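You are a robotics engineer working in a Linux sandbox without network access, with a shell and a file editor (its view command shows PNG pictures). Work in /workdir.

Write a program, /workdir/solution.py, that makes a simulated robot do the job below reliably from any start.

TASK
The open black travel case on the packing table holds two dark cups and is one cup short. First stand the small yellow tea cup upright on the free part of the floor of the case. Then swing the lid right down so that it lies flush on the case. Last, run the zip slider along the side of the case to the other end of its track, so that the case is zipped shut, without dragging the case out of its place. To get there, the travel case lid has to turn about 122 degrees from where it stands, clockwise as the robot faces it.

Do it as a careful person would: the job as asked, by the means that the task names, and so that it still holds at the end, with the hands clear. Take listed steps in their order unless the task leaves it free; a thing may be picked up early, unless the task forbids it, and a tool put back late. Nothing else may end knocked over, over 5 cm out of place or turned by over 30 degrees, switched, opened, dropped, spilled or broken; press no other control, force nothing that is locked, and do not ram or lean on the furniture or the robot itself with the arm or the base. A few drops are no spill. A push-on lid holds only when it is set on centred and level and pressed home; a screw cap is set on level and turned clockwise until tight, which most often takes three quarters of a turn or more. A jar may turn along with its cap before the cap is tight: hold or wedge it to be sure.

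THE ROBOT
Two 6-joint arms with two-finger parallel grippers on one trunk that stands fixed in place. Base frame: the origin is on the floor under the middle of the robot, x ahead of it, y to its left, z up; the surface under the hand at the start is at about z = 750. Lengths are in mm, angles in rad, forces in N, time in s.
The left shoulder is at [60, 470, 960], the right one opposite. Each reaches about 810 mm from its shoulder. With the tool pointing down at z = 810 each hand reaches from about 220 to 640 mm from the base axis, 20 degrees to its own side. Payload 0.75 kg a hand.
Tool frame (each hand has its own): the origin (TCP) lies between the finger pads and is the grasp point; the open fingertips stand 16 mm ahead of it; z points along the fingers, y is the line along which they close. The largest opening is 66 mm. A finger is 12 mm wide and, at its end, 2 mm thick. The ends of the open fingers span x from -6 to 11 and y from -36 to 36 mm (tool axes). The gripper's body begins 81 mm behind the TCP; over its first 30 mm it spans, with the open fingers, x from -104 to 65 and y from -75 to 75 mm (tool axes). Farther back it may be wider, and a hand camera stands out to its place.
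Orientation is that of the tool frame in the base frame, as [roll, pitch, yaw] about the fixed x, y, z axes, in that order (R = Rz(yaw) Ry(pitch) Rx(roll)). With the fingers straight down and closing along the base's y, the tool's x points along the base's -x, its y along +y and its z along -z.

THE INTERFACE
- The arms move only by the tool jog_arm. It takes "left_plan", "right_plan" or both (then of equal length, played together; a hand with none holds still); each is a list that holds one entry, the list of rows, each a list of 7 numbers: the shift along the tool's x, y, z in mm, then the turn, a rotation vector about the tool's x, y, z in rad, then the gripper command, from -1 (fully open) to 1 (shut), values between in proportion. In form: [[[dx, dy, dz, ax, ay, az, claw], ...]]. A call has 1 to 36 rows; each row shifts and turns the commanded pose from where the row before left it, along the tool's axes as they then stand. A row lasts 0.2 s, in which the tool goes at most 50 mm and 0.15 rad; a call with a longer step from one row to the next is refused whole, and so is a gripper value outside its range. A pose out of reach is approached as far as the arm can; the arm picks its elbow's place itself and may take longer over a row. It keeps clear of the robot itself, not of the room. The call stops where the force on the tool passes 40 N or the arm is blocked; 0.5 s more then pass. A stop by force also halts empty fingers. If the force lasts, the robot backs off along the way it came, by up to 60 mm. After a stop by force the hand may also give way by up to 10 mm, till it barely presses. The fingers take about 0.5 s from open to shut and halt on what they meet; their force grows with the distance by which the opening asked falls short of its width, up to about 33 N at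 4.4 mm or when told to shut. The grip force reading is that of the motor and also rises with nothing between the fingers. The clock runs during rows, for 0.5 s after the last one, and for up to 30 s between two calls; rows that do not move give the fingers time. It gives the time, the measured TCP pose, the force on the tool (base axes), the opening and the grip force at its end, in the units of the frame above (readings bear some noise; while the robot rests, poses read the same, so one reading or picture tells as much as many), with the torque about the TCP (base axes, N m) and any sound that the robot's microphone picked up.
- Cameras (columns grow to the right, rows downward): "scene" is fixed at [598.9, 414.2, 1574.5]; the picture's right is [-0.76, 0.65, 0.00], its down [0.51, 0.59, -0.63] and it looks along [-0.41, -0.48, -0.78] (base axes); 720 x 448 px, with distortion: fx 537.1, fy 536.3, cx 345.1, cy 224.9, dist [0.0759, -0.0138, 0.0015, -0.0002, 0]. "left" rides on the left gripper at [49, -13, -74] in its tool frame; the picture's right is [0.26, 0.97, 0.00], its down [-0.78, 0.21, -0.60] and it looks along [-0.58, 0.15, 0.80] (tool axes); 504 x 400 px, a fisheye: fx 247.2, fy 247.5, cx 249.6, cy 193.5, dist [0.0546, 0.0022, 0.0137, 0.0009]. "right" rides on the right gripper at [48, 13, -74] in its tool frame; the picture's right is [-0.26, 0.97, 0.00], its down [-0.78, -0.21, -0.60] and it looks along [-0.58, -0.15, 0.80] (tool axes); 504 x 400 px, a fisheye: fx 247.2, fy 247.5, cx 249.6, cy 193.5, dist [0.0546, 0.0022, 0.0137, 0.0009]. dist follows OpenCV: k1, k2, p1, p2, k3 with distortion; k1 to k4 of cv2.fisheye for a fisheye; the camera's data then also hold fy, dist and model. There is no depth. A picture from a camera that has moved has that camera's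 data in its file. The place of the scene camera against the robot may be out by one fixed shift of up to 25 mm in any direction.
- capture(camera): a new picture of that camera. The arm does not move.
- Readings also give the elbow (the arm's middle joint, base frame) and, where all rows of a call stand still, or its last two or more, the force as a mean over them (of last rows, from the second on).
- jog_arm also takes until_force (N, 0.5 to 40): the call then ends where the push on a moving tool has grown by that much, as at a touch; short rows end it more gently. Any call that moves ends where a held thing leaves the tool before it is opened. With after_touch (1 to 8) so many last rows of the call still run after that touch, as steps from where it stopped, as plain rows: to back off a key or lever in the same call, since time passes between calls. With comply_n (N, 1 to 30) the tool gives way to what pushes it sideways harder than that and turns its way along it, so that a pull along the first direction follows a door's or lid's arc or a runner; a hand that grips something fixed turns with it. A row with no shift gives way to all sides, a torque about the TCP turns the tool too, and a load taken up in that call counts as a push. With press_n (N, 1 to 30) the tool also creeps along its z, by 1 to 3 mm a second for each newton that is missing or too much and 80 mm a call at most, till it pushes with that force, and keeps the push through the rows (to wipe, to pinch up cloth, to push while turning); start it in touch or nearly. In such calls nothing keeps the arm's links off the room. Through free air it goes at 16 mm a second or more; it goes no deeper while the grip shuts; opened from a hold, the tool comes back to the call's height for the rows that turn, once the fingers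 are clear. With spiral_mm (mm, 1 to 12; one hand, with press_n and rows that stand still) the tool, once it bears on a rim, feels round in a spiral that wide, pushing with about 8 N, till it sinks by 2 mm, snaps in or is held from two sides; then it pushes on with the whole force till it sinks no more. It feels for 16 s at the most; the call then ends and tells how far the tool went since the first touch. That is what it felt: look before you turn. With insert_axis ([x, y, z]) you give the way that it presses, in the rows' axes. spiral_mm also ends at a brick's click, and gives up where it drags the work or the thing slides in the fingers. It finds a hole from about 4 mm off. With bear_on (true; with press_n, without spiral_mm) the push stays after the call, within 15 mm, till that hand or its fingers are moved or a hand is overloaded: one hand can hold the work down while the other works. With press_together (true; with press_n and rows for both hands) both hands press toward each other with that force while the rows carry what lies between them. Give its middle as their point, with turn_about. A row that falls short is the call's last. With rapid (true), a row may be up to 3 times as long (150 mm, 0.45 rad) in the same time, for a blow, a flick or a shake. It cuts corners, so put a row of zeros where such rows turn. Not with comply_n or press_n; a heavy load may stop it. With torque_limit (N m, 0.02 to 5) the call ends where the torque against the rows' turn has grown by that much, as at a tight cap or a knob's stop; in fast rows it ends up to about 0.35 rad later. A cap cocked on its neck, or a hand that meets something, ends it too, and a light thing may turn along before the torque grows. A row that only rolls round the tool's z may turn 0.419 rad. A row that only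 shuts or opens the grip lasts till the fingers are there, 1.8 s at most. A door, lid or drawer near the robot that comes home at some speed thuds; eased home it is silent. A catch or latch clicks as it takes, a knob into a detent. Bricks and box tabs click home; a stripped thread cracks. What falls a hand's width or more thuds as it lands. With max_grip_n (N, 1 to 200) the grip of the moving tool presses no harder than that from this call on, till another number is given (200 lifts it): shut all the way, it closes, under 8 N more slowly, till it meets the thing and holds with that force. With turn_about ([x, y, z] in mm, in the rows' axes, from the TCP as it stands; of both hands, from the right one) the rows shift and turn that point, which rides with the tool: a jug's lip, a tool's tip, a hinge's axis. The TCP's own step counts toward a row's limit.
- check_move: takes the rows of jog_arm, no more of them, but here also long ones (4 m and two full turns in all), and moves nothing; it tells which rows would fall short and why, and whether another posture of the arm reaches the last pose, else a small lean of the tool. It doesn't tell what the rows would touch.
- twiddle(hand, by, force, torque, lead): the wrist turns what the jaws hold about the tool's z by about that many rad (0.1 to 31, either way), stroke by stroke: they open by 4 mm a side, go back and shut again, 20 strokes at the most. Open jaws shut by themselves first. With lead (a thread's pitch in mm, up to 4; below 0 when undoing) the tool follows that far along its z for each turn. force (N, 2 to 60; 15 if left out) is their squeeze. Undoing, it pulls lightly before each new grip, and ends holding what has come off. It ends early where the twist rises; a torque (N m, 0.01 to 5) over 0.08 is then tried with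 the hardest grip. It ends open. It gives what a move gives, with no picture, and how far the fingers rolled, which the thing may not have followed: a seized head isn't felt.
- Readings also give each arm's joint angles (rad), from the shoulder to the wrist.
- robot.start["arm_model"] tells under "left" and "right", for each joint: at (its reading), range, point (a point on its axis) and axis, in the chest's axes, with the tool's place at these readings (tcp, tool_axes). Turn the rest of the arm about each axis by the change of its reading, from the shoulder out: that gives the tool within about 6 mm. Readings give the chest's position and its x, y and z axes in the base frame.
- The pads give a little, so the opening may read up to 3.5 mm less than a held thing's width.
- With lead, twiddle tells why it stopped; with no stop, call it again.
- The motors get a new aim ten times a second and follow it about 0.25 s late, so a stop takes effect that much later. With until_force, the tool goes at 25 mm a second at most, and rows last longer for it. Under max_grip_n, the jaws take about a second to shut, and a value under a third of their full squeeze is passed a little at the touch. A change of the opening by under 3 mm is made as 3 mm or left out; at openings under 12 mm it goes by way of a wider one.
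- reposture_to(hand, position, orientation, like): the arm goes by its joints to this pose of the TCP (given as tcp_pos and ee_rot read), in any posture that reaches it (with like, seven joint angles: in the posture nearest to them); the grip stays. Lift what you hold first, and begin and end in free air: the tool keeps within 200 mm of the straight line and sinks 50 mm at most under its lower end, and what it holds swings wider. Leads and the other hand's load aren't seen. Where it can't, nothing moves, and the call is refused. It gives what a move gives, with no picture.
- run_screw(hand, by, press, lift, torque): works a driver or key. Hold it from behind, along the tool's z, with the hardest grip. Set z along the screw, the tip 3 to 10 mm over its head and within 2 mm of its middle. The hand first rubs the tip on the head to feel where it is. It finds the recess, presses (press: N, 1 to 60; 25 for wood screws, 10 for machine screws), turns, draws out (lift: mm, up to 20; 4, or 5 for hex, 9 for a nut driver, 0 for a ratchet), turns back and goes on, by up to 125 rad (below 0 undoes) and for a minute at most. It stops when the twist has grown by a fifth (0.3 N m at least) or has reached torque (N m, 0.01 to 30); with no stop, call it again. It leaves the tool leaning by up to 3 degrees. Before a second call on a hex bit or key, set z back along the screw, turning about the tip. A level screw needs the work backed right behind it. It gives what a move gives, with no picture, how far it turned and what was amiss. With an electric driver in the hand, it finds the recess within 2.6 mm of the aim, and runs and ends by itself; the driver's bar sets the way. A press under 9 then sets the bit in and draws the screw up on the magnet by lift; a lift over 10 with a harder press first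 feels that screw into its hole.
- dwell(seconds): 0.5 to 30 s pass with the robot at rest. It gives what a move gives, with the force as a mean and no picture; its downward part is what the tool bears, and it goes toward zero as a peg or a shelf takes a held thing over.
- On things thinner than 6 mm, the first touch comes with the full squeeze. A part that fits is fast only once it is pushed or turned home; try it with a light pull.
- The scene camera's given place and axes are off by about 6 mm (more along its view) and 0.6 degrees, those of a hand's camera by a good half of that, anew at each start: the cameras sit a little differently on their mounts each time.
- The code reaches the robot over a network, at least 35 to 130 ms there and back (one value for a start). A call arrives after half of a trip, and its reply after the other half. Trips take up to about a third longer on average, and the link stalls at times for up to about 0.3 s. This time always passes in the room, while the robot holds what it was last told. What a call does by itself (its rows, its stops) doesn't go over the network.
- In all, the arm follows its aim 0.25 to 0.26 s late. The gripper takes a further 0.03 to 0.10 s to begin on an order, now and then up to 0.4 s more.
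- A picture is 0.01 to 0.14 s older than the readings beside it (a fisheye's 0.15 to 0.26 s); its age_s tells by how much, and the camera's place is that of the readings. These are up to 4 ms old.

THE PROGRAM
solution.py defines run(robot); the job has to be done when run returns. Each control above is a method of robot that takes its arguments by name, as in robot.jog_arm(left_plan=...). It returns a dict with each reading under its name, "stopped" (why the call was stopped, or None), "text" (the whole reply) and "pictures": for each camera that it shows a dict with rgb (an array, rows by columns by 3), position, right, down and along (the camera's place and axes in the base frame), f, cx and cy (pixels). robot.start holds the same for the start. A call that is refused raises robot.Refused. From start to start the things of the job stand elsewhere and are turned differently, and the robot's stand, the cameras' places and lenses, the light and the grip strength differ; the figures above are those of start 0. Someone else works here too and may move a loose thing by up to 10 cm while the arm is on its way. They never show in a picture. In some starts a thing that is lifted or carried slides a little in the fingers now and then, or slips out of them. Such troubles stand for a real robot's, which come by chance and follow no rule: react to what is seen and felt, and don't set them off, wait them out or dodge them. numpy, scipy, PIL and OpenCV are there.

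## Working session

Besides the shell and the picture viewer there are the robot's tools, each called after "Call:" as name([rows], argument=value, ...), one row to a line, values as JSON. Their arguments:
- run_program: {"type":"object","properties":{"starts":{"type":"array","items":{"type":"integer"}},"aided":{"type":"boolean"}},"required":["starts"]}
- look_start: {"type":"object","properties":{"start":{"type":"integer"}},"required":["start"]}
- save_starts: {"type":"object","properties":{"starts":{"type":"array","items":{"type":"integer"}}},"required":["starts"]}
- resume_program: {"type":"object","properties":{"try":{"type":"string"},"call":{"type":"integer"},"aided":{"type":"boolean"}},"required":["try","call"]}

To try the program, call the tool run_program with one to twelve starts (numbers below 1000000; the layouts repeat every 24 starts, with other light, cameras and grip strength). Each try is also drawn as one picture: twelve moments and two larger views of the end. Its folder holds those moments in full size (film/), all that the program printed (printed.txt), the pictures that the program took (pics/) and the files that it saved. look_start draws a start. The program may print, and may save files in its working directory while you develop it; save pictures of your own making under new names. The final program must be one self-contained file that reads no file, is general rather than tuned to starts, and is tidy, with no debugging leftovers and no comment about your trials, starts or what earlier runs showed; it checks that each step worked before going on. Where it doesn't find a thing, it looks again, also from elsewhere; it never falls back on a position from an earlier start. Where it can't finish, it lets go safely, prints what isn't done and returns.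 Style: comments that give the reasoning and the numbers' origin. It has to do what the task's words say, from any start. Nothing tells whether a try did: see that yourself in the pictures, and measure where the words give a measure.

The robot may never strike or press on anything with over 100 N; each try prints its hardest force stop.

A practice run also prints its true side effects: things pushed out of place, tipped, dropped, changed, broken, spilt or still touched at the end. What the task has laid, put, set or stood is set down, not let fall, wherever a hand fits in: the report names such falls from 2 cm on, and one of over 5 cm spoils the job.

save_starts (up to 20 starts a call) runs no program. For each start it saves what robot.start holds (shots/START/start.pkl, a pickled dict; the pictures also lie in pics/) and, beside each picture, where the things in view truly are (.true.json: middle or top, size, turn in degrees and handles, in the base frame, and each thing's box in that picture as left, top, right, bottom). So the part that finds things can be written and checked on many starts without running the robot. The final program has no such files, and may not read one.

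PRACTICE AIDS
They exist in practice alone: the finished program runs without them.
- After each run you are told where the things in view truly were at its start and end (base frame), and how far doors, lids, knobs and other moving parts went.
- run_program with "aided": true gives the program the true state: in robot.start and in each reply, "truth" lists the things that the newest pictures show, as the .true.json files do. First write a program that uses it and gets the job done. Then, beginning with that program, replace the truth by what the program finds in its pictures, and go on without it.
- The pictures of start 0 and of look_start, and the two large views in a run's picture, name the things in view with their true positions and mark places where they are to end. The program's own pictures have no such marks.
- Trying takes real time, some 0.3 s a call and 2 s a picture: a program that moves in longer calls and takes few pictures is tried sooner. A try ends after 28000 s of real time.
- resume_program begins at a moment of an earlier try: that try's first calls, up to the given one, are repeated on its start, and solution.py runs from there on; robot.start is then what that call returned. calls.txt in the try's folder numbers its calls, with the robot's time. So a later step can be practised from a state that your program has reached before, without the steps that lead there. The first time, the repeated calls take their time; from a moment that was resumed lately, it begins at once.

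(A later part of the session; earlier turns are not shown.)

Call:
resume_program(try="runs/006_start1", call=143, aided=true)

```text
start 1: the program ran to its end; ended at 152 s after 50 calls; force stops 0; side effects: travel case was pushed out of place; picture: runs/007_start1/film.png
truly, at the start (base frame, mm): tea cup middle [292.0, -127.0, 767.0], turned -29.0 degrees; travel case top [400.0, 100.0, 755.0], turned 1.0 degrees; travel case lid middle [399.0, 295.0, 868.0], turned to 125.0 degrees (shut 0.0, open 125.0); zip slider middle [301.0, 55.0, 798.0], slid to 95.0 (shut 0.0, open 95.0); travel case middle [400.0, 100.0, 773.0], turned 0.0 degrees; tea cup middle [368.0, 140.0, 771.0], turned 1.0 degrees; tea cup middle [432.0, 135.0, 771.0], turned 1.0 degrees; pressed tea button middle [530.0, -125.0, 761.0], turned -90.0 degrees; tea dish middle [530.0, -140.0, 759.0], turned -90.0 degrees; pressed tea button middle [530.0, -155.0, 761.0], turned -90.0 degrees; dial middle [530.0, 350.0, 798.0], turned to 0.0 degrees (shut 0.0, open 355.0)
truly, at the end (base frame, mm): tea cup middle [292.0, -127.0, 767.0], turned -29.0 degrees; travel case lid middle [397.0, 160.0, 837.0], turned to 4.9 degrees (shut 0.0, open 125.0); zip slider middle [300.0, 182.0, 798.0], slid to 30.8 (shut 0.0, open 95.0); travel case middle [398.0, 158.0, 773.0], turned -2.0 degrees; tasting bowl middle [540.0, -290.0, 773.0], turned -90.0 degrees; small gift box lid middle [560.0, -470.0, 837.0], turned -88.0 degrees; pressed tea button middle [530.0, -155.0, 761.0], turned -90.0 degrees; pressed tea button middle [530.0, -125.0, 761.0], turned -90.0 degrees; tea dish middle [530.0, -140.0, 759.0], turned -90.0 degrees; dial middle [530.0, 350.0, 798.0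], turned to 0.0 degrees (shut 0.0, open 355.0); tea timer middle [530.0, 350.0, 767.0], turned -90.0 degrees; small gift box middle [560.0, -470.0, 798.0], turned -88.0 degrees
truly, parts that move: travel case lid turns from 0 (shut) to 125 (open) degrees: 125 at the start, 3.8 to 125 on the way, 4.9 at the end; zip slider slides from 0 (shut) to 95 (open) mm: 95 at the start, 30.7 to 95 on the way, 30.8 at the end; dial turns from 0 (shut) to 355 (open) degrees: 0 at the start, 0 to 0 on the way, 0 at the end; tea scale tare button slides from 0 (shut) to 2 (open) mm: -0 at the start, -0 to -0 on the way, -0 at the end
 0.12] open 7.0 17.2 stopped None []
   STATE lid 4.9 slider (30.7, [300.0, 165.0, 798.0]) case ([398.0, 142.0, 773.0], -2.0, 0)
 left t 125.9 [287.2, 166.4, 807.5] cmd-meas [ 2.7 -3.1 10.3] F [-2.3, 9.0, -1.3] T [-0.35, 0.09, -0.24] open 7.0 17.7 stopped None []
 left t 127.7 [287.2, 166.2, 807.6] cmd-meas [ 2.7 -2.9 10.2] F [0.7, -3.6, 0.2] T [0.25, -0.04, 0.16] open 33.0 0.1 stopped None []
 left t 130.3 [260.0, 164.0, 844.0] cmd-meas [-0.1 -0.7 13.8] F [5.8, -12.7, -8.6] T [-0.41, 0.0, -0.23] open 33.0 0.0 stopped None []
   STATE lid 4.9 slider (30.7, [301.0, 161.0, 798.0]) case ([399.0, 141.0, 773.0], -1.0, 0)
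 left t 132.6 [228.3, 102.6, 825.5] cmd-meas [ 1.7 -2.6  4.5] F [-0.2, 11.7, 4.1] T [-0.2, 0.21, -0.13] open 66.0 0.0 stopped None []
 left t 135.0 [253.8, 102.8, 930.0] cmd-meas [ 6.2 -2.8 20. ] F [-0.1, -1.4, -9.2] T [-0.28, -0.06, -0.17] open 66.0 0.1 stopped None []
 left t 138.4 [395.8, 53.3, 915.5] cmd-meas [ 4.2 -3.3  4.5] F [-11.6, 12.9, -1.4] T [-0.1, -0.15, 0.0] open 11.2 0.1 stopped None []
 left t 141.0 [399.0, 49.6, 879.4] cmd-meas [1.  0.4 0.6] F [1.3, -2.3, 5.7] T [0.36, 0.26, -0.04] open 0.0 3.5 stopped None []
   STATE lid 4.9 slider (30.7, [301.0, 161.0, 798.0]) case ([399.0, 141.0, 773.0], -1.0, 0)
 left t 142.4 [399.3, 49.5, 865.2] cmd-meas [ 0.7  0.5 -0.2] F [1.4, -2.5, 6.3] T [0.36, 0.25, -0.02] open 0.0 3.1 stopped None []
   STATE lid 4.9 slider (30.7, [301.0, 161.0, 798.0]) case ([399.0, 141.0, 773.0], -1.0, 0)
 left t 143.6 [399.2, 49.5, 855.3] cmd-meas [ 0.8  0.5 -0.3] F [2.7, -2.4, 6.6] T [0.39, 0.23, 0.04] open 0.0 3.5 stopped None []
   STATE lid 4.9 slider (30.7, [301.0, 167.0, 798.0]) case ([400.0, 148.0, 773.0], 0.0, 0)
 left t 144.8 [399.9, 47.3, 850.8] cmd-meas [ 0.1  2.7 -5.8] F [1.3, -2.8, 9.6] T [0.35, 0.25, -0.05] open 0.0 3.9 stopped None []
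   STATE lid 4.7 slider (30.7, [301.0, 167.0, 798.0]) case ([400.0, 148.0, 773.0], 0.0, 0)
 left t 146.1 [400.7, 44.3, 846.9] cmd-meas [ -0.7   5.7 -11.9] F [-1.5, 0.3, 13.4] T [0.42, 0.28, -0.01] open 0.0 3.2 stopped None []
   STATE lid 4.6 slider (30.7, [301.0, 167.0, 798.0]) case ([400.0, 148.0, 773.0], 0.0, 0)
 left t 148.9 [394.6, 54.9, 873.1] cmd-meas [ 5.4 -4.9 26.9] F [-1.2, 0.5, -9.0] T [-0.3, -0.25, 0.03] open 0.0 3.2 stopped None []
   STATE lid 4.9 slider (30.8, [300.0, 182.0, 798.0]) case ([398.0, 158.0, 773.0], -2.0, 0)
 left t 151.1 [259.8, 99.0, 934.6] cmd-meas [ 0.2  1.  15.4] F [7.2, -15.6, -2.1] T [-0.36, 0.03, -0.08] open 65.8 0.1 stopped None []
```

```bash
cd /workdir; ls; ls dev runs; cat dev/base.py; cat solution.py | tail -80
```

```text
dev
pics
runs
shots
solution.py
start0
tools_list.py
dev:
base.py
casefit.py
crop.py
fing.py
kin.py
mont.py
mount.py
ortho.py
vis.py

runs:
003_start0
004_start3
005_start1
005_start10
005_start4
006_start1
007_start1
import numpy as np, pickle, time
from scipy.spatial.transform import Rotation as Rot
def unit(v):
    v=np.asarray(v,float); return v/np.linalg.norm(v)
def aim(az,lean,roll=0):
    """fingers lean from straight down by lean (deg) toward azimuth az; camera looks toward az"""
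    R0=np.diag([-1.,1,-1])
    return Rot.from_euler('z',az,degrees=True).as_matrix()@Rot.from_euler('y',-lean,degrees=True).as_matrix()@R0@Rot.from_euler('z',roll,degrees=True).as_matrix()
class B:
    def __init__(s,robot):
        s.r=robot; s.last=robot.start; s.claw={'left':-1,'right':-1}; s.log=[]; s.n=0
        s.cmd={h:s.pose(h) for h in s.claw}
    def pose(s,h):
        return np.array(s.last[h+'_tcp_pos'],float), Rot.from_euler('xyz',s.last[h+'_ee_rot']).as_matrix()
    def show(s,h,tag=''):
        L=s.last
        print(tag,h,'t',L['clock'],L[h+'_tcp_pos'],'cmd-meas',np.round(s.cmd[h][0]-s.pose(h)[0],1),'F',L[h+'_force'],'T',L[h+'_wrist_torque'],'open',L[h+'_opening'],L[h+'_finger_force'],'stopped',L['stopped'],[l for l in L['text'].split('\n') if not l.startswith(('left','right','clock','chest'))])
    def rows(s,h,p,R,step=40,turn=.12,claw=None):
        p0,R0=s.cmd[h]; rv=Rot.from_matrix(R0.T@R).as_rotvec()
        n=int(max(1,np.ceil(np.linalg.norm(p-p0)/step),np.ceil(np.linalg.norm(rv)/turn)))
        if claw is not None: s.claw[h]=claw
        out=[]
        for i in range(n):
            Ri=R0@Rot.from_rotvec(rv*i/n).as_matrix()
            out.append([*map(float,Ri.T@(p-p0)/n),*map(float,rv/n),float(s.claw[h])])
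        s.cmd[h]=(p,R)
        return out
    def go(s,h,p,R=None,step=40,turn=.12,claw=None,tag='',**kw):
        p=np.array(p,float)
        if R is None: R=s.cmd[h][1]
        rows=s.rows(h,p,R,step,turn,claw)
        for i in range(0,len(rows),36):
            s.last=s.r.jog_arm(**{h+'_plan':[rows[i:i+36]]},**kw)
            if s.last['stopped']: 
                s.show(h,'STOP'); print(s.last['text']); s.cmd[h]=s.pose(h); break
        s.show(h,tag)
        return s.last
    def snap(s,cam,name=None,wait=True):
        if wait and cam!='scene': s.last=s.r.dwell(seconds=.5)
        r=s.r.capture(camera=cam)
        d={k:v for k,v in r.items()}
        for k,v in s.last.items():
            if k not in d: d[k]=v
        s.n+=1
        pickle.dump(d,open(f'snap_{s.n:02d}_{name or cam}.pkl','wb'))
        return r
def things(r):
    t=r['truth']
    if isinstance(t,dict): t=t.get('things',t)
    return t
def get(r,name,f=lambda t:True):
    for t in things(r):
        if t['name']==name and f(t): return t
def settle(b,h,p,R=None,tol=1.5,n=4,tag=''):
    p=np.array(p,float)
    for i in range(n):
        e=p-b.pose(h)[0]
        if np.linalg.norm(e)<tol: break
        b.go(h,b.cmd[h][0]+e,R,step=10,tag=tag)
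def state(b):
    r=b.snap('scene'); s=get(r,'zip slider'); c=get(r,'travel case',lambda t:'centre' in t); l=get(r,'travel case lid')
    print('   STATE lid',l and l['now'],'slider',s and (s['now'],s['centre']),'case',c and (c['centre'],c['yaw'],c['tilt']))
import numpy as np, pickle, time
from scipy.spatial.transform import Rotation as Rot
def unit(v):
    v=np.asarray(v,float); return v/np.linalg.norm(v)
def aim(az,lean,roll=0):
    """fingers lean from straight down by lean (deg) toward azimuth az; camera looks toward az"""
    R0=np.diag([-1.,1,-1])
    return Rot.from_euler('z',az,degrees=True).as_matrix()@Rot.from_euler('y',-lean,degrees=True).as_matrix()@R0@Rot.from_euler('z',roll,degrees=True).as_matrix()
class B:
    def __init__(s,robot):
        s.r=robot; s.last=robot.start; s.claw={'left':-1,'right':-1}; s.log=[]; s.n=0
        s.cmd={h:s.pose(h) for h in s.claw}
    def pose(s,h):
        return np.array(s.last[h+'_tcp_pos'],float), Rot.from_euler('xyz',s.last[h+'_ee_rot']).as_matrix()
    def show(s,h,tag=''):
        L=s.last
        print(tag,h,'t',L['clock'],L[h+'_tcp_pos'],'cmd-meas',np.round(s.cmd[h][0]-s.pose(h)[0],1),'F',L[h+'_force'],'T',L[h+'_wrist_torque'],'open',L[h+'_opening'],L[h+'_finger_force'],'stopped',L['stopped'],[l for l in L['text'].split('\n') if not l.startswith(('left','right','clock','chest'))])
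    def rows(s,h,p,R,step=40,turn=.12,claw=None):
        p0,R0=s.cmd[h]; rv=Rot.from_matrix(R0.T@R).as_rotvec()
        n=int(max(1,np.ceil(np.linalg.norm(p-p0)/step),np.ceil(np.linalg.norm(rv)/turn)))
        if claw is not None: s.claw[h]=claw
        out=[]
        for i in range(n):
            Ri=R0@Rot.from_rotvec(rv*i/n).as_matrix()
            out.append([*map(float,Ri.T@(p-p0)/n),*map(float,rv/n),float(s.claw[h])])
        s.cmd[h]=(p,R)
        return out
    def go(s,h,p,R=None,step=40,turn=.12,claw=None,tag='',**kw):
        p=np.array(p,float)
        if R is None: R=s.cmd[h][1]
        rows=s.rows(h,p,R,step,turn,claw)
        for i in range(0,len(rows),36):
            s.last=s.r.jog_arm(**{h+'_plan':[rows[i:i+36]]},**kw)
            if s.last['stopped']: 
                s.show(h,'STOP'); print(s.last['text']); s.cmd[h]=s.pose(h); break
        s.show(h,tag)
        return s.last
    def snap(s,cam,name=None,wait=True):
        if wait and cam!='scene': s.last=s.r.dwell(seconds=.5)
        r=s.r.capture(camera=cam)
        d={k:v for k,v in r.items()}
        for k,v in s.last.items():
            if k not in d: d[k]=v
        s.n+=1
        pickle.dump(d,open(f'snap_{s.n:02d}_{name or cam}.pkl','wb'))
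        return r
def things(r):
    t=r['truth']
    if isinstance(t,dict): t=t.get('things',t)
    return t
def get(r,name,f=lambda t:True):
    for t in things(r):
        if t['name']==name and f(t): return t
def settle(b,h,p,R=None,tol=1.5,n=4,tag=''):
    p=np.array(p,float)
    for i in range(n):
        e=p-b.pose(h)[0]
        if np.linalg.norm(e)<tol: break
        b.go(h,b.cmd[h][0]+e,R,step=10,tag=tag)
def state(b):
    r=b.snap('scene'); s=get(r,'zip slider'); c=get(r,'travel case',lambda t:'centre' in t); l=get(r,'travel case lid')
    print('   STATE lid',l and l['now'],'slider',s and (s['now'],s['centre']),'case',c and (c['centre'],c['yaw'],c['tilt']))
def run(robot):
    b=B(robot); b.claw['left']=1; state(b)
    b.cmd['left']=(b.cmd['left'][0]+[3,4,8.6],b.cmd['left'][1])
    b.go('left',b.cmd['left'][0]+[2,0,6],step=4); state(b)
    for i in range(9):
        b.go('left',b.cmd['left'][0]+[0,8,0],step=4); state(b)
    b.go('left',b.cmd['left'][0]+[0,-8,0],step=4)
    b.go('left',b.cmd['left'][0],claw=0); b.last=robot.dwell(seconds=.5)
    b.go('left',b.cmd['left'][0]+[-30,0,40],step=10); state(b); b.snap('left')
    b.go('left',[230,100,830],aim(0,40),claw=-1); b.snap('left')
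    b.go('left',[260,100,950],aim(0,20),claw=-1); b.snap('left')
    b.go('left',[400,50,920],aim(-50,20),claw=1); 
    for z in [880,865,855,845,835]:
        b.go('left',[400,50,z],step=4); state(b)
    b.go('left',[400,50,900],step=6); state(b)
    b.go('left',[260,100,950],aim(0,20),claw=-1); b.snap('left')
```

```bash
cd /workdir; cat dev/vis.py; cat dev/casefit.py; cat dev/kin.py; cat runs/007_start1/printed.txt; ls runs/007_start1 runs/007_start1/pics
```

```text
import numpy as np, cv2, pickle, glob, json
from scipy.spatial.transform import Rotation as Rot
from scipy.optimize import least_squares
from scipy.ndimage import map_coordinates
def unit(v):
    v=np.asarray(v,float); return v/np.linalg.norm(v,axis=-1,keepdims=True)
class Cam:
    def __init__(s,pic):
        s.pic=pic; s.rgb=pic['rgb']; s.p=np.array(pic['position'],float)
        u,_,vt=np.linalg.svd(np.array([pic['right'],pic['down'],pic['along']],float).T); s.R=u@vt
        s.f=np.array([pic['f'],pic['fy']]); s.c=np.array([pic['cx'],pic['cy']]); s.k=np.array(pic['dist']); s.fish=pic['model']=='fisheye'
        s.gray=cv2.GaussianBlur(s.rgb.astype(np.float32).mean(2),(0,0),.7)
    def pix(s,X):
        x,y,z=X[...,0],X[...,1],X[...,2]; k=s.k
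        if s.fish:
            r=np.hypot(x,y)+1e-9; t=np.arctan2(r,z); t2=np.minimum(t*t,2.5)
            g=t*(1+t2*(k[0]+t2*(k[1]+t2*(k[2]+t2*k[3]))))/r
            return np.stack([x*g,y*g],-1)*s.f+s.c
        z=np.maximum(z,1); x=x/z;y=y/z; r2=np.minimum(x*x+y*y,1.5); g=1+r2*(k[0]+r2*(k[1]+r2*k[4]))
        return np.stack([x*g+2*k[2]*x*y+k[3]*(r2+2*x*x),y*g+k[2]*(r2+2*y*y)+2*k[3]*x*y],-1)*s.f+s.c
    def proj(s,X,p=None,R=None):
        return s.pix((np.asarray(X,float)-(s.p if p is None else p))@(s.R if R is None else R))
    def ray(s,uv):
        uv=np.asarray(uv,float).reshape(-1,1,2); K=np.array([[s.f[0],0,s.c[0]],[0,s.f[1],s.c[1]],[0,0,1]])
        n=(cv2.fisheye.undistortPoints(uv,K,s.k) if s.fish else cv2.undistortPoints(uv,K,s.k)).reshape(-1,2)
        return unit(np.c_[n,np.ones(len(n))])
def ring(a,b,n,z,N=240):
    t=np.linspace(0,2*np.pi,N,endpoint=False); c,s=np.cos(t),np.sin(t)
    r=(np.abs(c)**n+np.abs(s)**n)**(-1/n)
    return np.c_[a*r*c,b*r*s,np.full(N,z)]
def sample(img,uv):
    return map_coordinates(img,[uv[...,1],uv[...,0]],order=1,mode='nearest')
def find_edges(gray,uv,nrm,L):
    """dark -> light step along nrm"""
    t=np.arange(-L-3,L+3.01,.5)
    P=sample(gray,uv[:,None]+t[None,:,None]*nrm[:,None])
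    lo,hi=P[:,2:-10],P[:,10:-2]   # -2,+2 px
    tt=t[6:-6]
    sc=np.log((hi+15)/(lo+15))
    i=np.argmax(sc*(1-.3*(tt/(L+1))**2),1); r=np.arange(len(uv))
    strength=sc[r,i]
    # half-way crossing around it
    g=np.maximum(np.diff(P,axis=1),0); tm=(t[1:]+t[:-1])/2
    c=tt[i]
    for _ in range(2):
        w=g**2*np.exp(-.5*((tm[None]-c[:,None])/1.8)**2); c=(w*tm).sum(1)/(w.sum(1)+1e-9)
    return c,strength
def toolpose(d,h):
    return np.array(d[h+'_tcp_pos'],float),Rot.from_euler('xyz',d[h+'_ee_rot']).as_matrix()
def bundle(resfun,nobs,gidx,m,X,m0,ms,xs,iters=4,dm=1e-3):
    """resfun(i,m,x)->residuals (unit sigma); Cauchy IRLS Gauss-Newton"""
    nm=len(m); k=X.shape[1]; xs=np.broadcast_to(xs,X.shape)
    for _ in range(iters):
        N=nm+X.size; H=np.zeros((N,N)); g=np.zeros(N); allr=[]
        for i in range(nobs):
            x=X[gidx[i]]; r=resfun(i,m,x); allr.append(r)
            J=[(resfun(i,m+np.eye(nm)[j]*dm,x)-r)/dm if ms[j]>1e-6 else r*0 for j in range(nm)]+[(resfun(i,m,x+np.eye(k)[j]*1e-5)-r)/1e-5 for j in range(k)]
            J=np.array(J).T; w=1/(1+r**2/2); ix=np.r_[np.arange(nm),nm+k*gidx[i]+np.arange(k)]
            H[np.ix_(ix,ix)]+=J.T@(w[:,None]*J); g[ix]+=J.T@(w*r)
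        pw=1/np.r_[ms,xs.ravel()]**2; H+=np.diag(pw); g+=pw*np.r_[m-m0,X.ravel()]
        d=-np.linalg.solve(H,g); m=m+d[:nm]; X=X+d[nm:].reshape(X.shape)
    return m,X,allr
FINGER=np.array([[14.4,15.75,-15],[8,2.4,16.5],[8,0,16.5],[-1.7,0,16.5],[-23.9,6.1,-45]])
def finger_model(op):
    out=[]
    for a,b,n,lo,hi in [(0,1,10,0,.95),(2,3,4,.25,.75),(3,4,12,.05,1)]:
        t=np.linspace(lo,hi,n)[:,None]; out.append(np.c_[FINGER[a]+(FINGER[b]-FINGER[a])*t,np.tile(unit(FINGER[b]-FINGER[a]),(n,1))])
    o=np.vstack(out); o[:,1]+=op/2
    return np.vstack([o,o*[1,-1,1,1,-1,1]]),np.r_[np.ones(26),-np.ones(26)]
def calib(ds,h):
    cams=[Cam(d['pictures'][h]) for d in ds]; p,R=toolpose(ds[0],h); p0,R0=R.T@(cams[0].p-p),R.T@cams[0].R
    pose=lambda x:(p0+x[:3],Rot.from_rotvec(x[3:]).as_matrix()@R0)
    X=np.zeros((1,6)); M=[finger_model(d[h+'_opening']) for d in ds]
    for L in [18,12,6,3]:
        E=[]
        for cam,(m,sg) in zip(cams,M):
            uv=cam.proj(m[:,:3],*pose(X[0])); t=unit(cam.proj(m[:,:3]+m[:,3:],*pose(X[0]))-uv); n=np.c_[-t[:,1],t[:,0]]*sg[:,None]
            c,st=find_edges(cam.gray,uv,n,L); E.append((uv+c[:,None]*n,n,st>.6))
        res=lambda i,_,x:((cams[i].proj(M[i][0][:,:3],*pose(x))-E[i][0])*E[i][1]).sum(1)*E[i][2]/(.2+L/8)
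        _,X,rr=bundle(res,len(ds),[0]*len(ds),np.zeros(0),X,np.zeros(0),np.zeros(0),np.array([4,3,4,.005,.005,.005]))
    return pose(X[0])
HULL=np.array([[9,-1,18],[9,4,18],[-3,-1,18],[-32,5,-62],[-25,5,-90],[17,17,-15],[28,3,-28],[28,36,-28],[34,3,-40],[34,38,-40],[28,8,-70],[28,40,-70],[-25,40,-70]],float)
def finger_mask(cam,mount,op,grow=4):
    m=np.zeros(cam.gray.shape,np.uint8)
    for s in (1,-1):
        P=(HULL+[0,op/2,0])*[1,s,1]
        for part in (P[[0,1,2,3,4,5,10,12]],P[[3,4,5,6,7,8,9,10,11,12]]):
            t=np.linspace(0,1,5)[:,None,None,None]; Q=(part[None,:,None]*t+part[None,None]*(1-t)).reshape(-1,3)
            cv2.fillConvexPoly(m,cv2.convexHull(np.round(cam.proj(Q,*mount)).astype(np.int32)),1)
    return cv2.dilate(m,np.ones((2*grow+1,)*2,np.uint8))
import sys; sys.path.insert(0,'dev')
from vis import *
np.set_printoptions(precision=1,suppress=True,linewidth=200)
BZ=[0,4,10,20,32,40,46]; LZ=[0,6,14,26,36,42,46]
m0=np.array([3.5, 89.5,107.5, 30,18,10,4,1,0,0, 0,0,1,5,14,28,55, 0,0,0.])
ms=np.array([.3, .3,.3, 6,5,4,3,2,1,1, 1,1,2,3,5,8,15, 2,1,1.])
def shells(m,th,N=96):
    base=np.vstack([ring(m[1]-d,m[2]-d,m[0],z,N) for z,d in zip(BZ,m[3:10])])
    lid=np.vstack([ring(m[1]-d,m[2]-d,m[0],z*(1+m[17]/46),N) for z,d in zip(LZ,m[10:17])])
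    lid=(lid+[0,-107.5+m[18],m[19]])@Rot.from_euler('x',-th,degrees=True).as_matrix().T+[0,107.5,47]
    return base,lid
def outline(S,cam,p,R,step=6):
    """hull edges -> samples (i,j,t)"""
    ax=unit(S.mean(0)-p); e1=unit(np.cross(ax,[1,.1,.2])); e2=np.cross(ax,e1); V=S-p; z=np.maximum(V@ax,1)
    q=np.c_[V@e1/z,V@e2/z].astype(np.float32); idx=cv2.convexHull(q,returnPoints=False)[:,0]; nx=np.roll(idx,-1)
    ln=np.r_[0,np.cumsum(np.linalg.norm(S[idx]-S[nx],axis=1))]; s=np.arange(0,ln[-1],step); k=np.searchsorted(ln,s,'right')-1
    return idx[k],nx[k],((s-ln[k])/(ln[k+1]-ln[k]))[:,None]
obs=[]
for s in [1,4,10]:
    F=sorted(glob.glob(f'runs/005_start{s}/snap*.pkl')); mounts={h:calib([pickle.load(open(f,'rb')) for f in F if f'_f{h}' in f][:3],h) for h in ('left','right')}
    print(s,[mounts[h][0] for h in mounts])
    c={1:[400,100,750],4:[450,50,750],10:[350,50,750]}[s]
    for f in F:
        k=int(f.split('snap_')[1][:2]); h=f.split('_')[-1][:-4]
        if h not in mounts or k>43 or k in(16,18): continue
        d=pickle.load(open(f,'rb')); cam=Cam(d['pictures'][h]); p,R=toolpose(d,h)
        T={t['name']:t for t in d['truth'] if 'centre' in t}
        if 'travel case' in T: c=np.array(T['travel case']['centre'])-[0,0,23]
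        th=125 if k<35 else 3.9
        obs.append(dict(cam=cam,p=p-c,R=R,mount=mounts[h],th=th,mask=finger_mask(cam,mounts[h],d[h+'_opening']),name=f'{s} {k} {h}',q=d[h+'_joint angles']))
def campose(o,x):
    R=Rot.from_rotvec(x[3:]).as_matrix()@o['R']; return o['p']+x[:3]+R@o['mount'][0],R@o['mount'][1]
def edges(o,m,x,L):
    cam=o['cam']; p,R=campose(o,x); SS=shells(m,o['th']); I=[];J=[];T=[];UV=[];NN=[]; off=0
    outs=[outline(S,cam,p,R) for S in SS]; uvs=[cam.proj(S[i]*(1-t)+S[j]*t,p,R) for S,(i,j,t) in zip(SS,outs)]
    for k,(S,(i,j,t),uv) in enumerate(zip(SS,outs,uvs)):
        tg=unit(np.roll(uv,-1,0)-np.roll(uv,1,0)); n=np.c_[-tg[:,1],tg[:,0]]; n*=np.sign(((uv-uv.mean(0))*n).sum())
        mask=o['mask'].copy(); cv2.fillPoly(mask,[np.round(uvs[1-k]).astype(np.int32)],1)
        ok=(uv>4).all(1)&(uv<[499,395]).all(1)&(sample(mask.astype(np.float32),uv+3*n)<.1)&(sample(o['mask'].astype(np.float32),uv)<.1)
        I.append(i[ok]+off);J.append(j[ok]+off);T.append(t[ok]);UV.append(uv[ok]);NN.append(n[ok]); off+=len(S)
    I,J,T,UV,NN=map(np.concatenate,(I,J,T,UV,NN))
    if L==0: return UV,NN
    c,st=find_edges(cam.gray,UV,NN,L); ok=st>.5
    return I[ok],J[ok],T[ok],(UV+c[:,None]*NN)[ok],NN[ok]
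m=m0.copy(); X=np.zeros((len(obs),6))
for it,L in enumerate([25,20,12,8,5,3,3,3]):
    E=[edges(o,m,x,L) for o,x in zip(obs,X)]; cache={}
    def res(i,m,x):
        key=(m.tobytes(),obs[i]['th'])
        if key not in cache: cache[key]=np.vstack(shells(m,obs[i]['th']))
        S=cache[key]; I,J,T,e,n=E[i]
        return ((obs[i]['cam'].proj(S[I]*(1-T)+S[J]*T,*campose(obs[i],x))-e)*n).sum(1)/(.4+L/6)
    m,X,rr=bundle(res,len(obs),range(len(obs)),m,X,m0,ms if it>1 else ms*1e-7,np.array([6,6,6,.06,.06,.06]),iters=3)
    print(L,np.round(m,2).tolist(),np.median(np.abs(np.concatenate(rr)))*(.4+L/6))
ims=[]
for o,x,r in zip(obs,X,rr):
    print(o['name'],o['p'],'dp',x[:3],'dR base',np.degrees(x[3:]),'tool',o['R'].T@np.degrees(x[3:]),len(r),round(np.median(np.abs(r))*.9,2))
    im=o['cam'].rgb[:,:,::-1].copy(); im[o['mask']>0]=im[o['mask']>0]*.7+[60,0,0]
    for u in edges(o,m,x,0)[0]: cv2.circle(im,tuple(np.round(u).astype(int)),1,(0,0,255),-1)
    ims.append(im)
cv2.imwrite('pics/o.png',np.vstack([np.hstack(ims[i:i+4]) for i in range(0,20,4)]))
import numpy as np, pickle
from scipy.spatial.transform import Rotation as Rot
from scipy.optimize import least_squares
d=pickle.load(open('/workdir/shots/0/start.pkl','rb'))
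AM=d['arm_model']
def fk(hand,q,pts=False):
    m=AM[hand]; R=np.eye(3); t=np.zeros(3); P=[]
    for i in range(7):
        a=np.array(m['axis'][i]); p=np.array(m['point'][i])
        P.append(R@p+t+[0,0,960])
        if np.linalg.norm(a)<.5: continue
        Ri=Rot.from_rotvec(a/np.linalg.norm(a)*(q[i]-m['at'][i])).as_matrix()
        t=t+R@(p-Ri@p); R=R@Ri
    out=(R@np.array(m['tcp'])+t+[0,0,960], R@np.array(m['tool_axes']).T)
    return out+(P,) if pts else out
def ik(hand,p,R,q0=None):
    m=AM[hand]; idx=[0,1,3,4,5,6]
    q0=np.array(m['at']) if q0 is None else np.array(q0)
    rg=np.array(m['range'])[idx]
    def f(x):
        q=np.zeros(7); q[idx]=x
        pp,RR=fk(hand,q)
        return np.r_[pp-p,200*Rot.from_matrix(RR@R.T).as_rotvec()]
    r=least_squares(f,np.clip(q0[idx],rg[:,0]+1e-3,rg[:,1]-1e-3),bounds=(rg[:,0],rg[:,1]))
    q=np.zeros(7); q[idx]=r.x
    return q,np.linalg.norm(r.fun)
   STATE lid 3.8 slider (58.6, [298.0, 91.0, 796.0]) case ([399.0, 98.0, 778.0], -1.0, 4)
 left t 115.6 [287.7, 97.0, 805.9] cmd-meas [ 2.2  2.3 11.9] F [3.7, -12.5, -4.4] T [-0.3, -0.03, -0.25] open 7.0 17.4 stopped None []
   STATE lid 3.8 slider (57.8, [301.0, 92.0, 798.0]) case ([400.0, 98.0, 773.0], -1.0, 0)
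 left t 116.6 [287.7, 104.8, 806.0] cmd-meas [ 2.2  2.5 11.8] F [3.7, -15.9, -3.0] T [0.31, -0.03, 0.16] open 7.0 17.4 stopped None []
   STATE lid 3.9 slider (49.9, [301.0, 100.0, 798.0]) case ([400.0, 98.0, 773.0], -1.0, 0)
 left t 117.6 [287.6, 113.7, 805.8] cmd-meas [ 2.3  1.6 12. ] F [4.2, -15.6, -2.5] T [0.29, -0.05, 0.12] open 7.0 17.4 stopped None []
   STATE lid 4.3 slider (41.9, [301.0, 108.0, 798.0]) case ([400.0, 98.0, 773.0], -1.0, 0)
 left t 118.6 [287.8, 120.5, 805.9] cmd-meas [ 2.1  2.8 11.9] F [4.4, -14.7, -3.1] T [0.28, -0.05, 0.14] open 7.0 17.3 stopped None []
   STATE lid 4.6 slider (34.9, [301.0, 116.0, 798.0]) case ([400.0, 98.0, 773.0], -1.0, 0)
 left t 119.8 [287.0, 129.4, 805.9] cmd-meas [ 2.9  1.9 11.9] F [3.8, -15.5, -2.4] T [0.29, -0.04, 0.13] open 7.0 17.6 stopped None []
   STATE lid 4.8 slider (32.3, [301.0, 124.0, 798.0]) case ([399.0, 104.0, 773.0], -2.0, 0)
 left t 120.8 [287.2, 136.8, 805.7] cmd-meas [ 2.7  2.5 12.1] F [3.9, -14.3, -3.5] T [0.33, -0.03, 0.13] open 7.0 17.4 stopped None []
   STATE lid 4.8 slider (31.1, [301.0, 132.0, 798.0]) case ([399.0, 109.0, 773.0], -2.0, 0)
 left t 121.8 [286.7, 145.5, 805.8] cmd-meas [ 3.2  1.8 12. ] F [3.9, -14.2, -3.1] T [0.26, -0.09, 0.12] open 7.0 17.0 stopped None []
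   STATE lid 4.9 slider (30.8, [300.0, 140.0, 798.0]) case ([398.0, 118.0, 773.0], -2.0, 0)
 left t 122.9 [286.7, 153.4, 805.7] cmd-meas [ 3.2  1.9 12.1] F [3.9, -14.0, -4.9] T [0.27, -0.09, 0.13] open 7.0 17.5 stopped None []
   STATE lid 4.9 slider (30.8, [301.0, 148.0, 798.0]) case ([399.0, 126.0, 773.0], -2.0, 0)
 left t 123.9 [287.2, 161.3, 805.5] cmd-meas [ 2.7  2.  12.3] F [4.2, -14.1, -4.7] T [0.3, -0.05, 0.11] open 7.0 17.4 stopped None []
   STATE lid 4.9 slider (30.7, [301.0, 156.0, 798.0]) case ([399.0, 133.0, 773.0], -2.0, 0)
 left t 124.9 [286.7, 169.9, 805.6] cmd-meas [ 3.2  1.4 12.2] F [4.1, -15.6, -5.0] T [0.34, -0.07, 0.12] open 7.0 17.2 stopped None []
   STATE lid 4.9 slider (30.7, [300.0, 165.0, 798.0]) case ([398.0, 142.0, 773.0], -2.0, 0)
 left t 125.9 [287.2, 166.4, 807.5] cmd-meas [ 2.7 -3.1 10.3] F [-2.3, 9.0, -1.3] T [-0.35, 0.09, -0.24] open 7.0 17.7 stopped None []
 left t 127.7 [287.2, 166.2, 807.6] cmd-meas [ 2.7 -2.9 10.2] F [0.7, -3.6, 0.2] T [0.25, -0.04, 0.16] open 33.0 0.1 stopped None []
 left t 130.3 [260.0, 164.0, 844.0] cmd-meas [-0.1 -0.7 13.8] F [5.8, -12.7, -8.6] T [-0.41, 0.0, -0.23] open 33.0 0.0 stopped None []
   STATE lid 4.9 slider (30.7, [301.0, 161.0, 798.0]) case ([399.0, 141.0, 773.0], -1.0, 0)
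 left t 132.6 [228.3, 102.6, 825.5] cmd-meas [ 1.7 -2.6  4.5] F [-0.2, 11.7, 4.1] T [-0.2, 0.21, -0.13] open 66.0 0.0 stopped None []
 left t 135.0 [253.8, 102.8, 930.0] cmd-meas [ 6.2 -2.8 20. ] F [-0.1, -1.4, -9.2] T [-0.28, -0.06, -0.17] open 66.0 0.1 stopped None []
 left t 138.4 [395.8, 53.3, 915.5] cmd-meas [ 4.2 -3.3  4.5] F [-11.6, 12.9, -1.4] T [-0.1, -0.15, 0.0] open 11.2 0.1 stopped None []
 left t 141.0 [399.0, 49.6, 879.4] cmd-meas [1.  0.4 0.6] F [1.3, -2.3, 5.7] T [0.36, 0.26, -0.04] open 0.0 3.5 stopped None []
   STATE lid 4.9 slider (30.7, [301.0, 161.0, 798.0]) case ([399.0, 141.0, 773.0], -1.0, 0)
 left t 142.4 [399.3, 49.5, 865.2] cmd-meas [ 0.7  0.5 -0.2] F [1.4, -2.5, 6.3] T [0.36, 0.25, -0.02] open 0.0 3.1 stopped None []
   STATE lid 4.9 slider (30.7, [301.0, 161.0, 798.0]) case ([399.0, 141.0, 773.0], -1.0, 0)
 left t 143.6 [399.2, 49.5, 855.3] cmd-meas [ 0.8  0.5 -0.3] F [2.7, -2.4, 6.6] T [0.39, 0.23, 0.04] open 0.0 3.5 stopped None []
   STATE lid 4.9 slider (30.7, [301.0, 167.0, 798.0]) case ([400.0, 148.0, 773.0], 0.0, 0)
 left t 144.8 [399.9, 47.3, 850.8] cmd-meas [ 0.1  2.7 -5.8] F [1.3, -2.8, 9.6] T [0.35, 0.25, -0.05] open 0.0 3.9 stopped None []
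   STATE lid 4.7 slider (30.7, [301.0, 167.0, 798.0]) case ([400.0, 148.0, 773.0], 0.0, 0)
 left t 146.1 [400.7, 44.3, 846.9] cmd-meas [ -0.7   5.7 -11.9] F [-1.5, 0.3, 13.4] T [0.42, 0.28, -0.01] open 0.0 3.2 stopped None []
   STATE lid 4.6 slider (30.7, [301.0, 167.0, 798.0]) case ([400.0, 148.0, 773.0], 0.0, 0)
 left t 148.9 [394.6, 54.9, 873.1] cmd-meas [ 5.4 -4.9 26.9] F [-1.2, 0.5, -9.0] T [-0.3, -0.25, 0.03] open 0.0 3.2 stopped None []
   STATE lid 4.9 slider (30.8, [300.0, 182.0, 798.0]) case ([398.0, 158.0, 773.0], -2.0, 0)
 left t 151.1 [259.8, 99.0, 934.6] cmd-meas [ 0.2  1.  15.4] F [7.2, -15.6, -2.1] T [-0.36, 0.03, -0.08] open 65.8 0.1 stopped None []
runs/007_start1:
calls.txt
film
film.png
pics
printed.txt
snap_01_scene.pkl
snap_02_scene.pkl
snap_03_scene.pkl
snap_04_scene.pkl
snap_05_scene.pkl
snap_06_scene.pkl
snap_07_scene.pkl
snap_08_scene.pkl
snap_09_scene.pkl
snap_10_scene.pkl
snap_11_scene.pkl
snap_12_scene.pkl
snap_13_left.pkl
snap_14_left.pkl
snap_15_left.pkl
snap_16_scene.pkl
snap_17_scene.pkl
snap_18_scene.pkl
snap_19_scene.pkl
snap_20_scene.pkl
snap_21_scene.pkl
snap_22_left.pkl
solution.py

runs/007_start1/pics:
166_left.json
166_left.png
167_scene.json
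167_scene.png
169_scene.json
169_scene.png
171_scene.json
171_scene.png
173_scene.json
173_scene.png
175_scene.json
175_scene.png
177_scene.json
177_scene.png
179_scene.json
179_scene.png
181_scene.json
181_scene.png
183_scene.json
183_scene.png
185_scene.json
185_scene.png
187_scene.json
187_scene.png
192_scene.json
192_scene.png
194_left.json
194_left.png
197_left.json
197_left.png
200_left.json
200_left.png
204_scene.json
204_scene.png
206_scene.json
206_scene.png
208_scene.json
208_scene.png
210_scene.json
210_scene.png
212_scene.json
212_scene.png
214_scene.json
214_scene.png
217_left.json
217_left.png
```

```bash
cd /workdir; cat dev/mont.py dev/crop.py; python dev/mont.py pics/m.png 2 1.6 runs/007_start1/pics/194_left.png runs/007_start1/pics/197_left.png runs/007_start1/pics/200_left.png runs/007_start1/pics/166_left.png; cat shots/1/pics/*scene*.true.json | python -m json.tool | head -150
```

```text
import sys,cv2,numpy as np
# usage: mont.py out cols scale files...
out,cols,sc=sys.argv[1],int(sys.argv[2]),float(sys.argv[3])
ims=[]
for f in sys.argv[4:]:
    im=cv2.imread(f); im=cv2.resize(im,None,fx=sc,fy=sc,interpolation=cv2.INTER_CUBIC if sc>1 else cv2.INTER_AREA)
    cv2.putText(im,'/'.join(f.split('/')[-3::2]),(5,18),0,.55,(0,255,255),1); ims.append(im)
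h=max(i.shape[0] for i in ims); w=max(i.shape[1] for i in ims)
ims=[cv2.copyMakeBorder(i,0,h-i.shape[0],0,w-i.shape[1],0) for i in ims]
while len(ims)%cols: ims.append(np.zeros_like(ims[0]))
cv2.imwrite(out,np.vstack([np.hstack(ims[i:i+cols]) for i in range(0,len(ims),cols)]))
import sys,cv2,numpy as np
# crop.py out cols scale gamma  file:x0,y0,x1,y1 ...
out,cols,sc,g=sys.argv[1],int(sys.argv[2]),float(sys.argv[3]),float(sys.argv[4])
ims=[]
for a in sys.argv[5:]:
    f,bx=a.split(':'); x0,y0,x1,y1=map(int,bx.split(','))
    im=cv2.imread(f)[y0:y1,x0:x1]; im=cv2.resize(im,None,fx=sc,fy=sc,interpolation=cv2.INTER_CUBIC)
    im=(255*(im/255)**g).astype(np.uint8); ims.append(im)
h=max(i.shape[0] for i in ims); w=max(i.shape[1] for i in ims)
ims=[cv2.copyMakeBorder(i,0,h-i.shape[0],0,w-i.shape[1],0) for i in ims]
while len(ims)%cols: ims.append(np.zeros_like(ims[0]))
cv2.imwrite(out,np.vstack([np.hstack(ims[i:i+cols]) for i in range(0,len(ims),cols)]))
{
    "time_s": 0.0,
    "things": [
        {
            "name": "tea cup",
            "centre": [
                292.0,
                -127.0,
                767.0
            ],
            "size": [
                60.0,
                60.0,
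                34.0
            ],
            "yaw": -29.0,
            "tilt": 0,
            "foot_top_z": [
                750.0,
                784.0
            ],
            "box": [
                198,
                299,
                236,
                336
            ]
        },
        {
            "name": "travel case",
            "top": [
                400.0,
                100.0,
                755.0
            ],
            "size": [
                120.0,
                150.0
            ],
            "yaw": 1.0
        },
        {
            "name": "travel case lid",
            "centre": [
                399.0,
                295.0,
                868.0
            ],
            "handles": [
                [
                    400.0,
                    338.0,
                    967.0
                ]
            ],
            "moves": "turns",
            "axis": [
                -1.0,
                0.0,
                0.0
            ],
            "pivot": [
                400.0,
                208.0,
                797.0
            ],
            "now": 125.0,
            "shut_open": [
                0.0,
                125.0
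            ],
            "box": [
                427,
                259,
                559,
                409
            ]
        },
        {
            "name": "zip slider",
            "centre": [
                301.0,
                55.0,
                798.0
            ],
            "handles": [
                [
                    292.0,
                    55.0,
                    797.0
                ]
            ],
            "moves": "slides",
            "axis": [
                0.0,
                -1.0,
                0.0
            ],
            "now": 95.0,
            "shut_open": [
                0.0,
                95.0
            ],
            "box": [
                323,
                299,
                330,
                313
            ]
        },
        {
            "name": "travel case",
            "centre": [
                400.0,
                100.0,
                773.0
            ],
            "size": [
                179.0,
                215.0,
                46.0
            ],
            "yaw": 0.0,
            "tilt": 0,
            "foot_top_z": [
                750.0,
                796.0
            ],
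            "box": [
                289,
                310,
                433,
                431
            ]
        },
        {
            "name": "tea cup",
            "centre": [
                368.0,
                140.0,
                771.0
            ],
            "size": [
                54.0,
                54.0,
                31.0
            ],
            "yaw": 1.0,
            "tilt": 0,
            "foot_top_z": [
```

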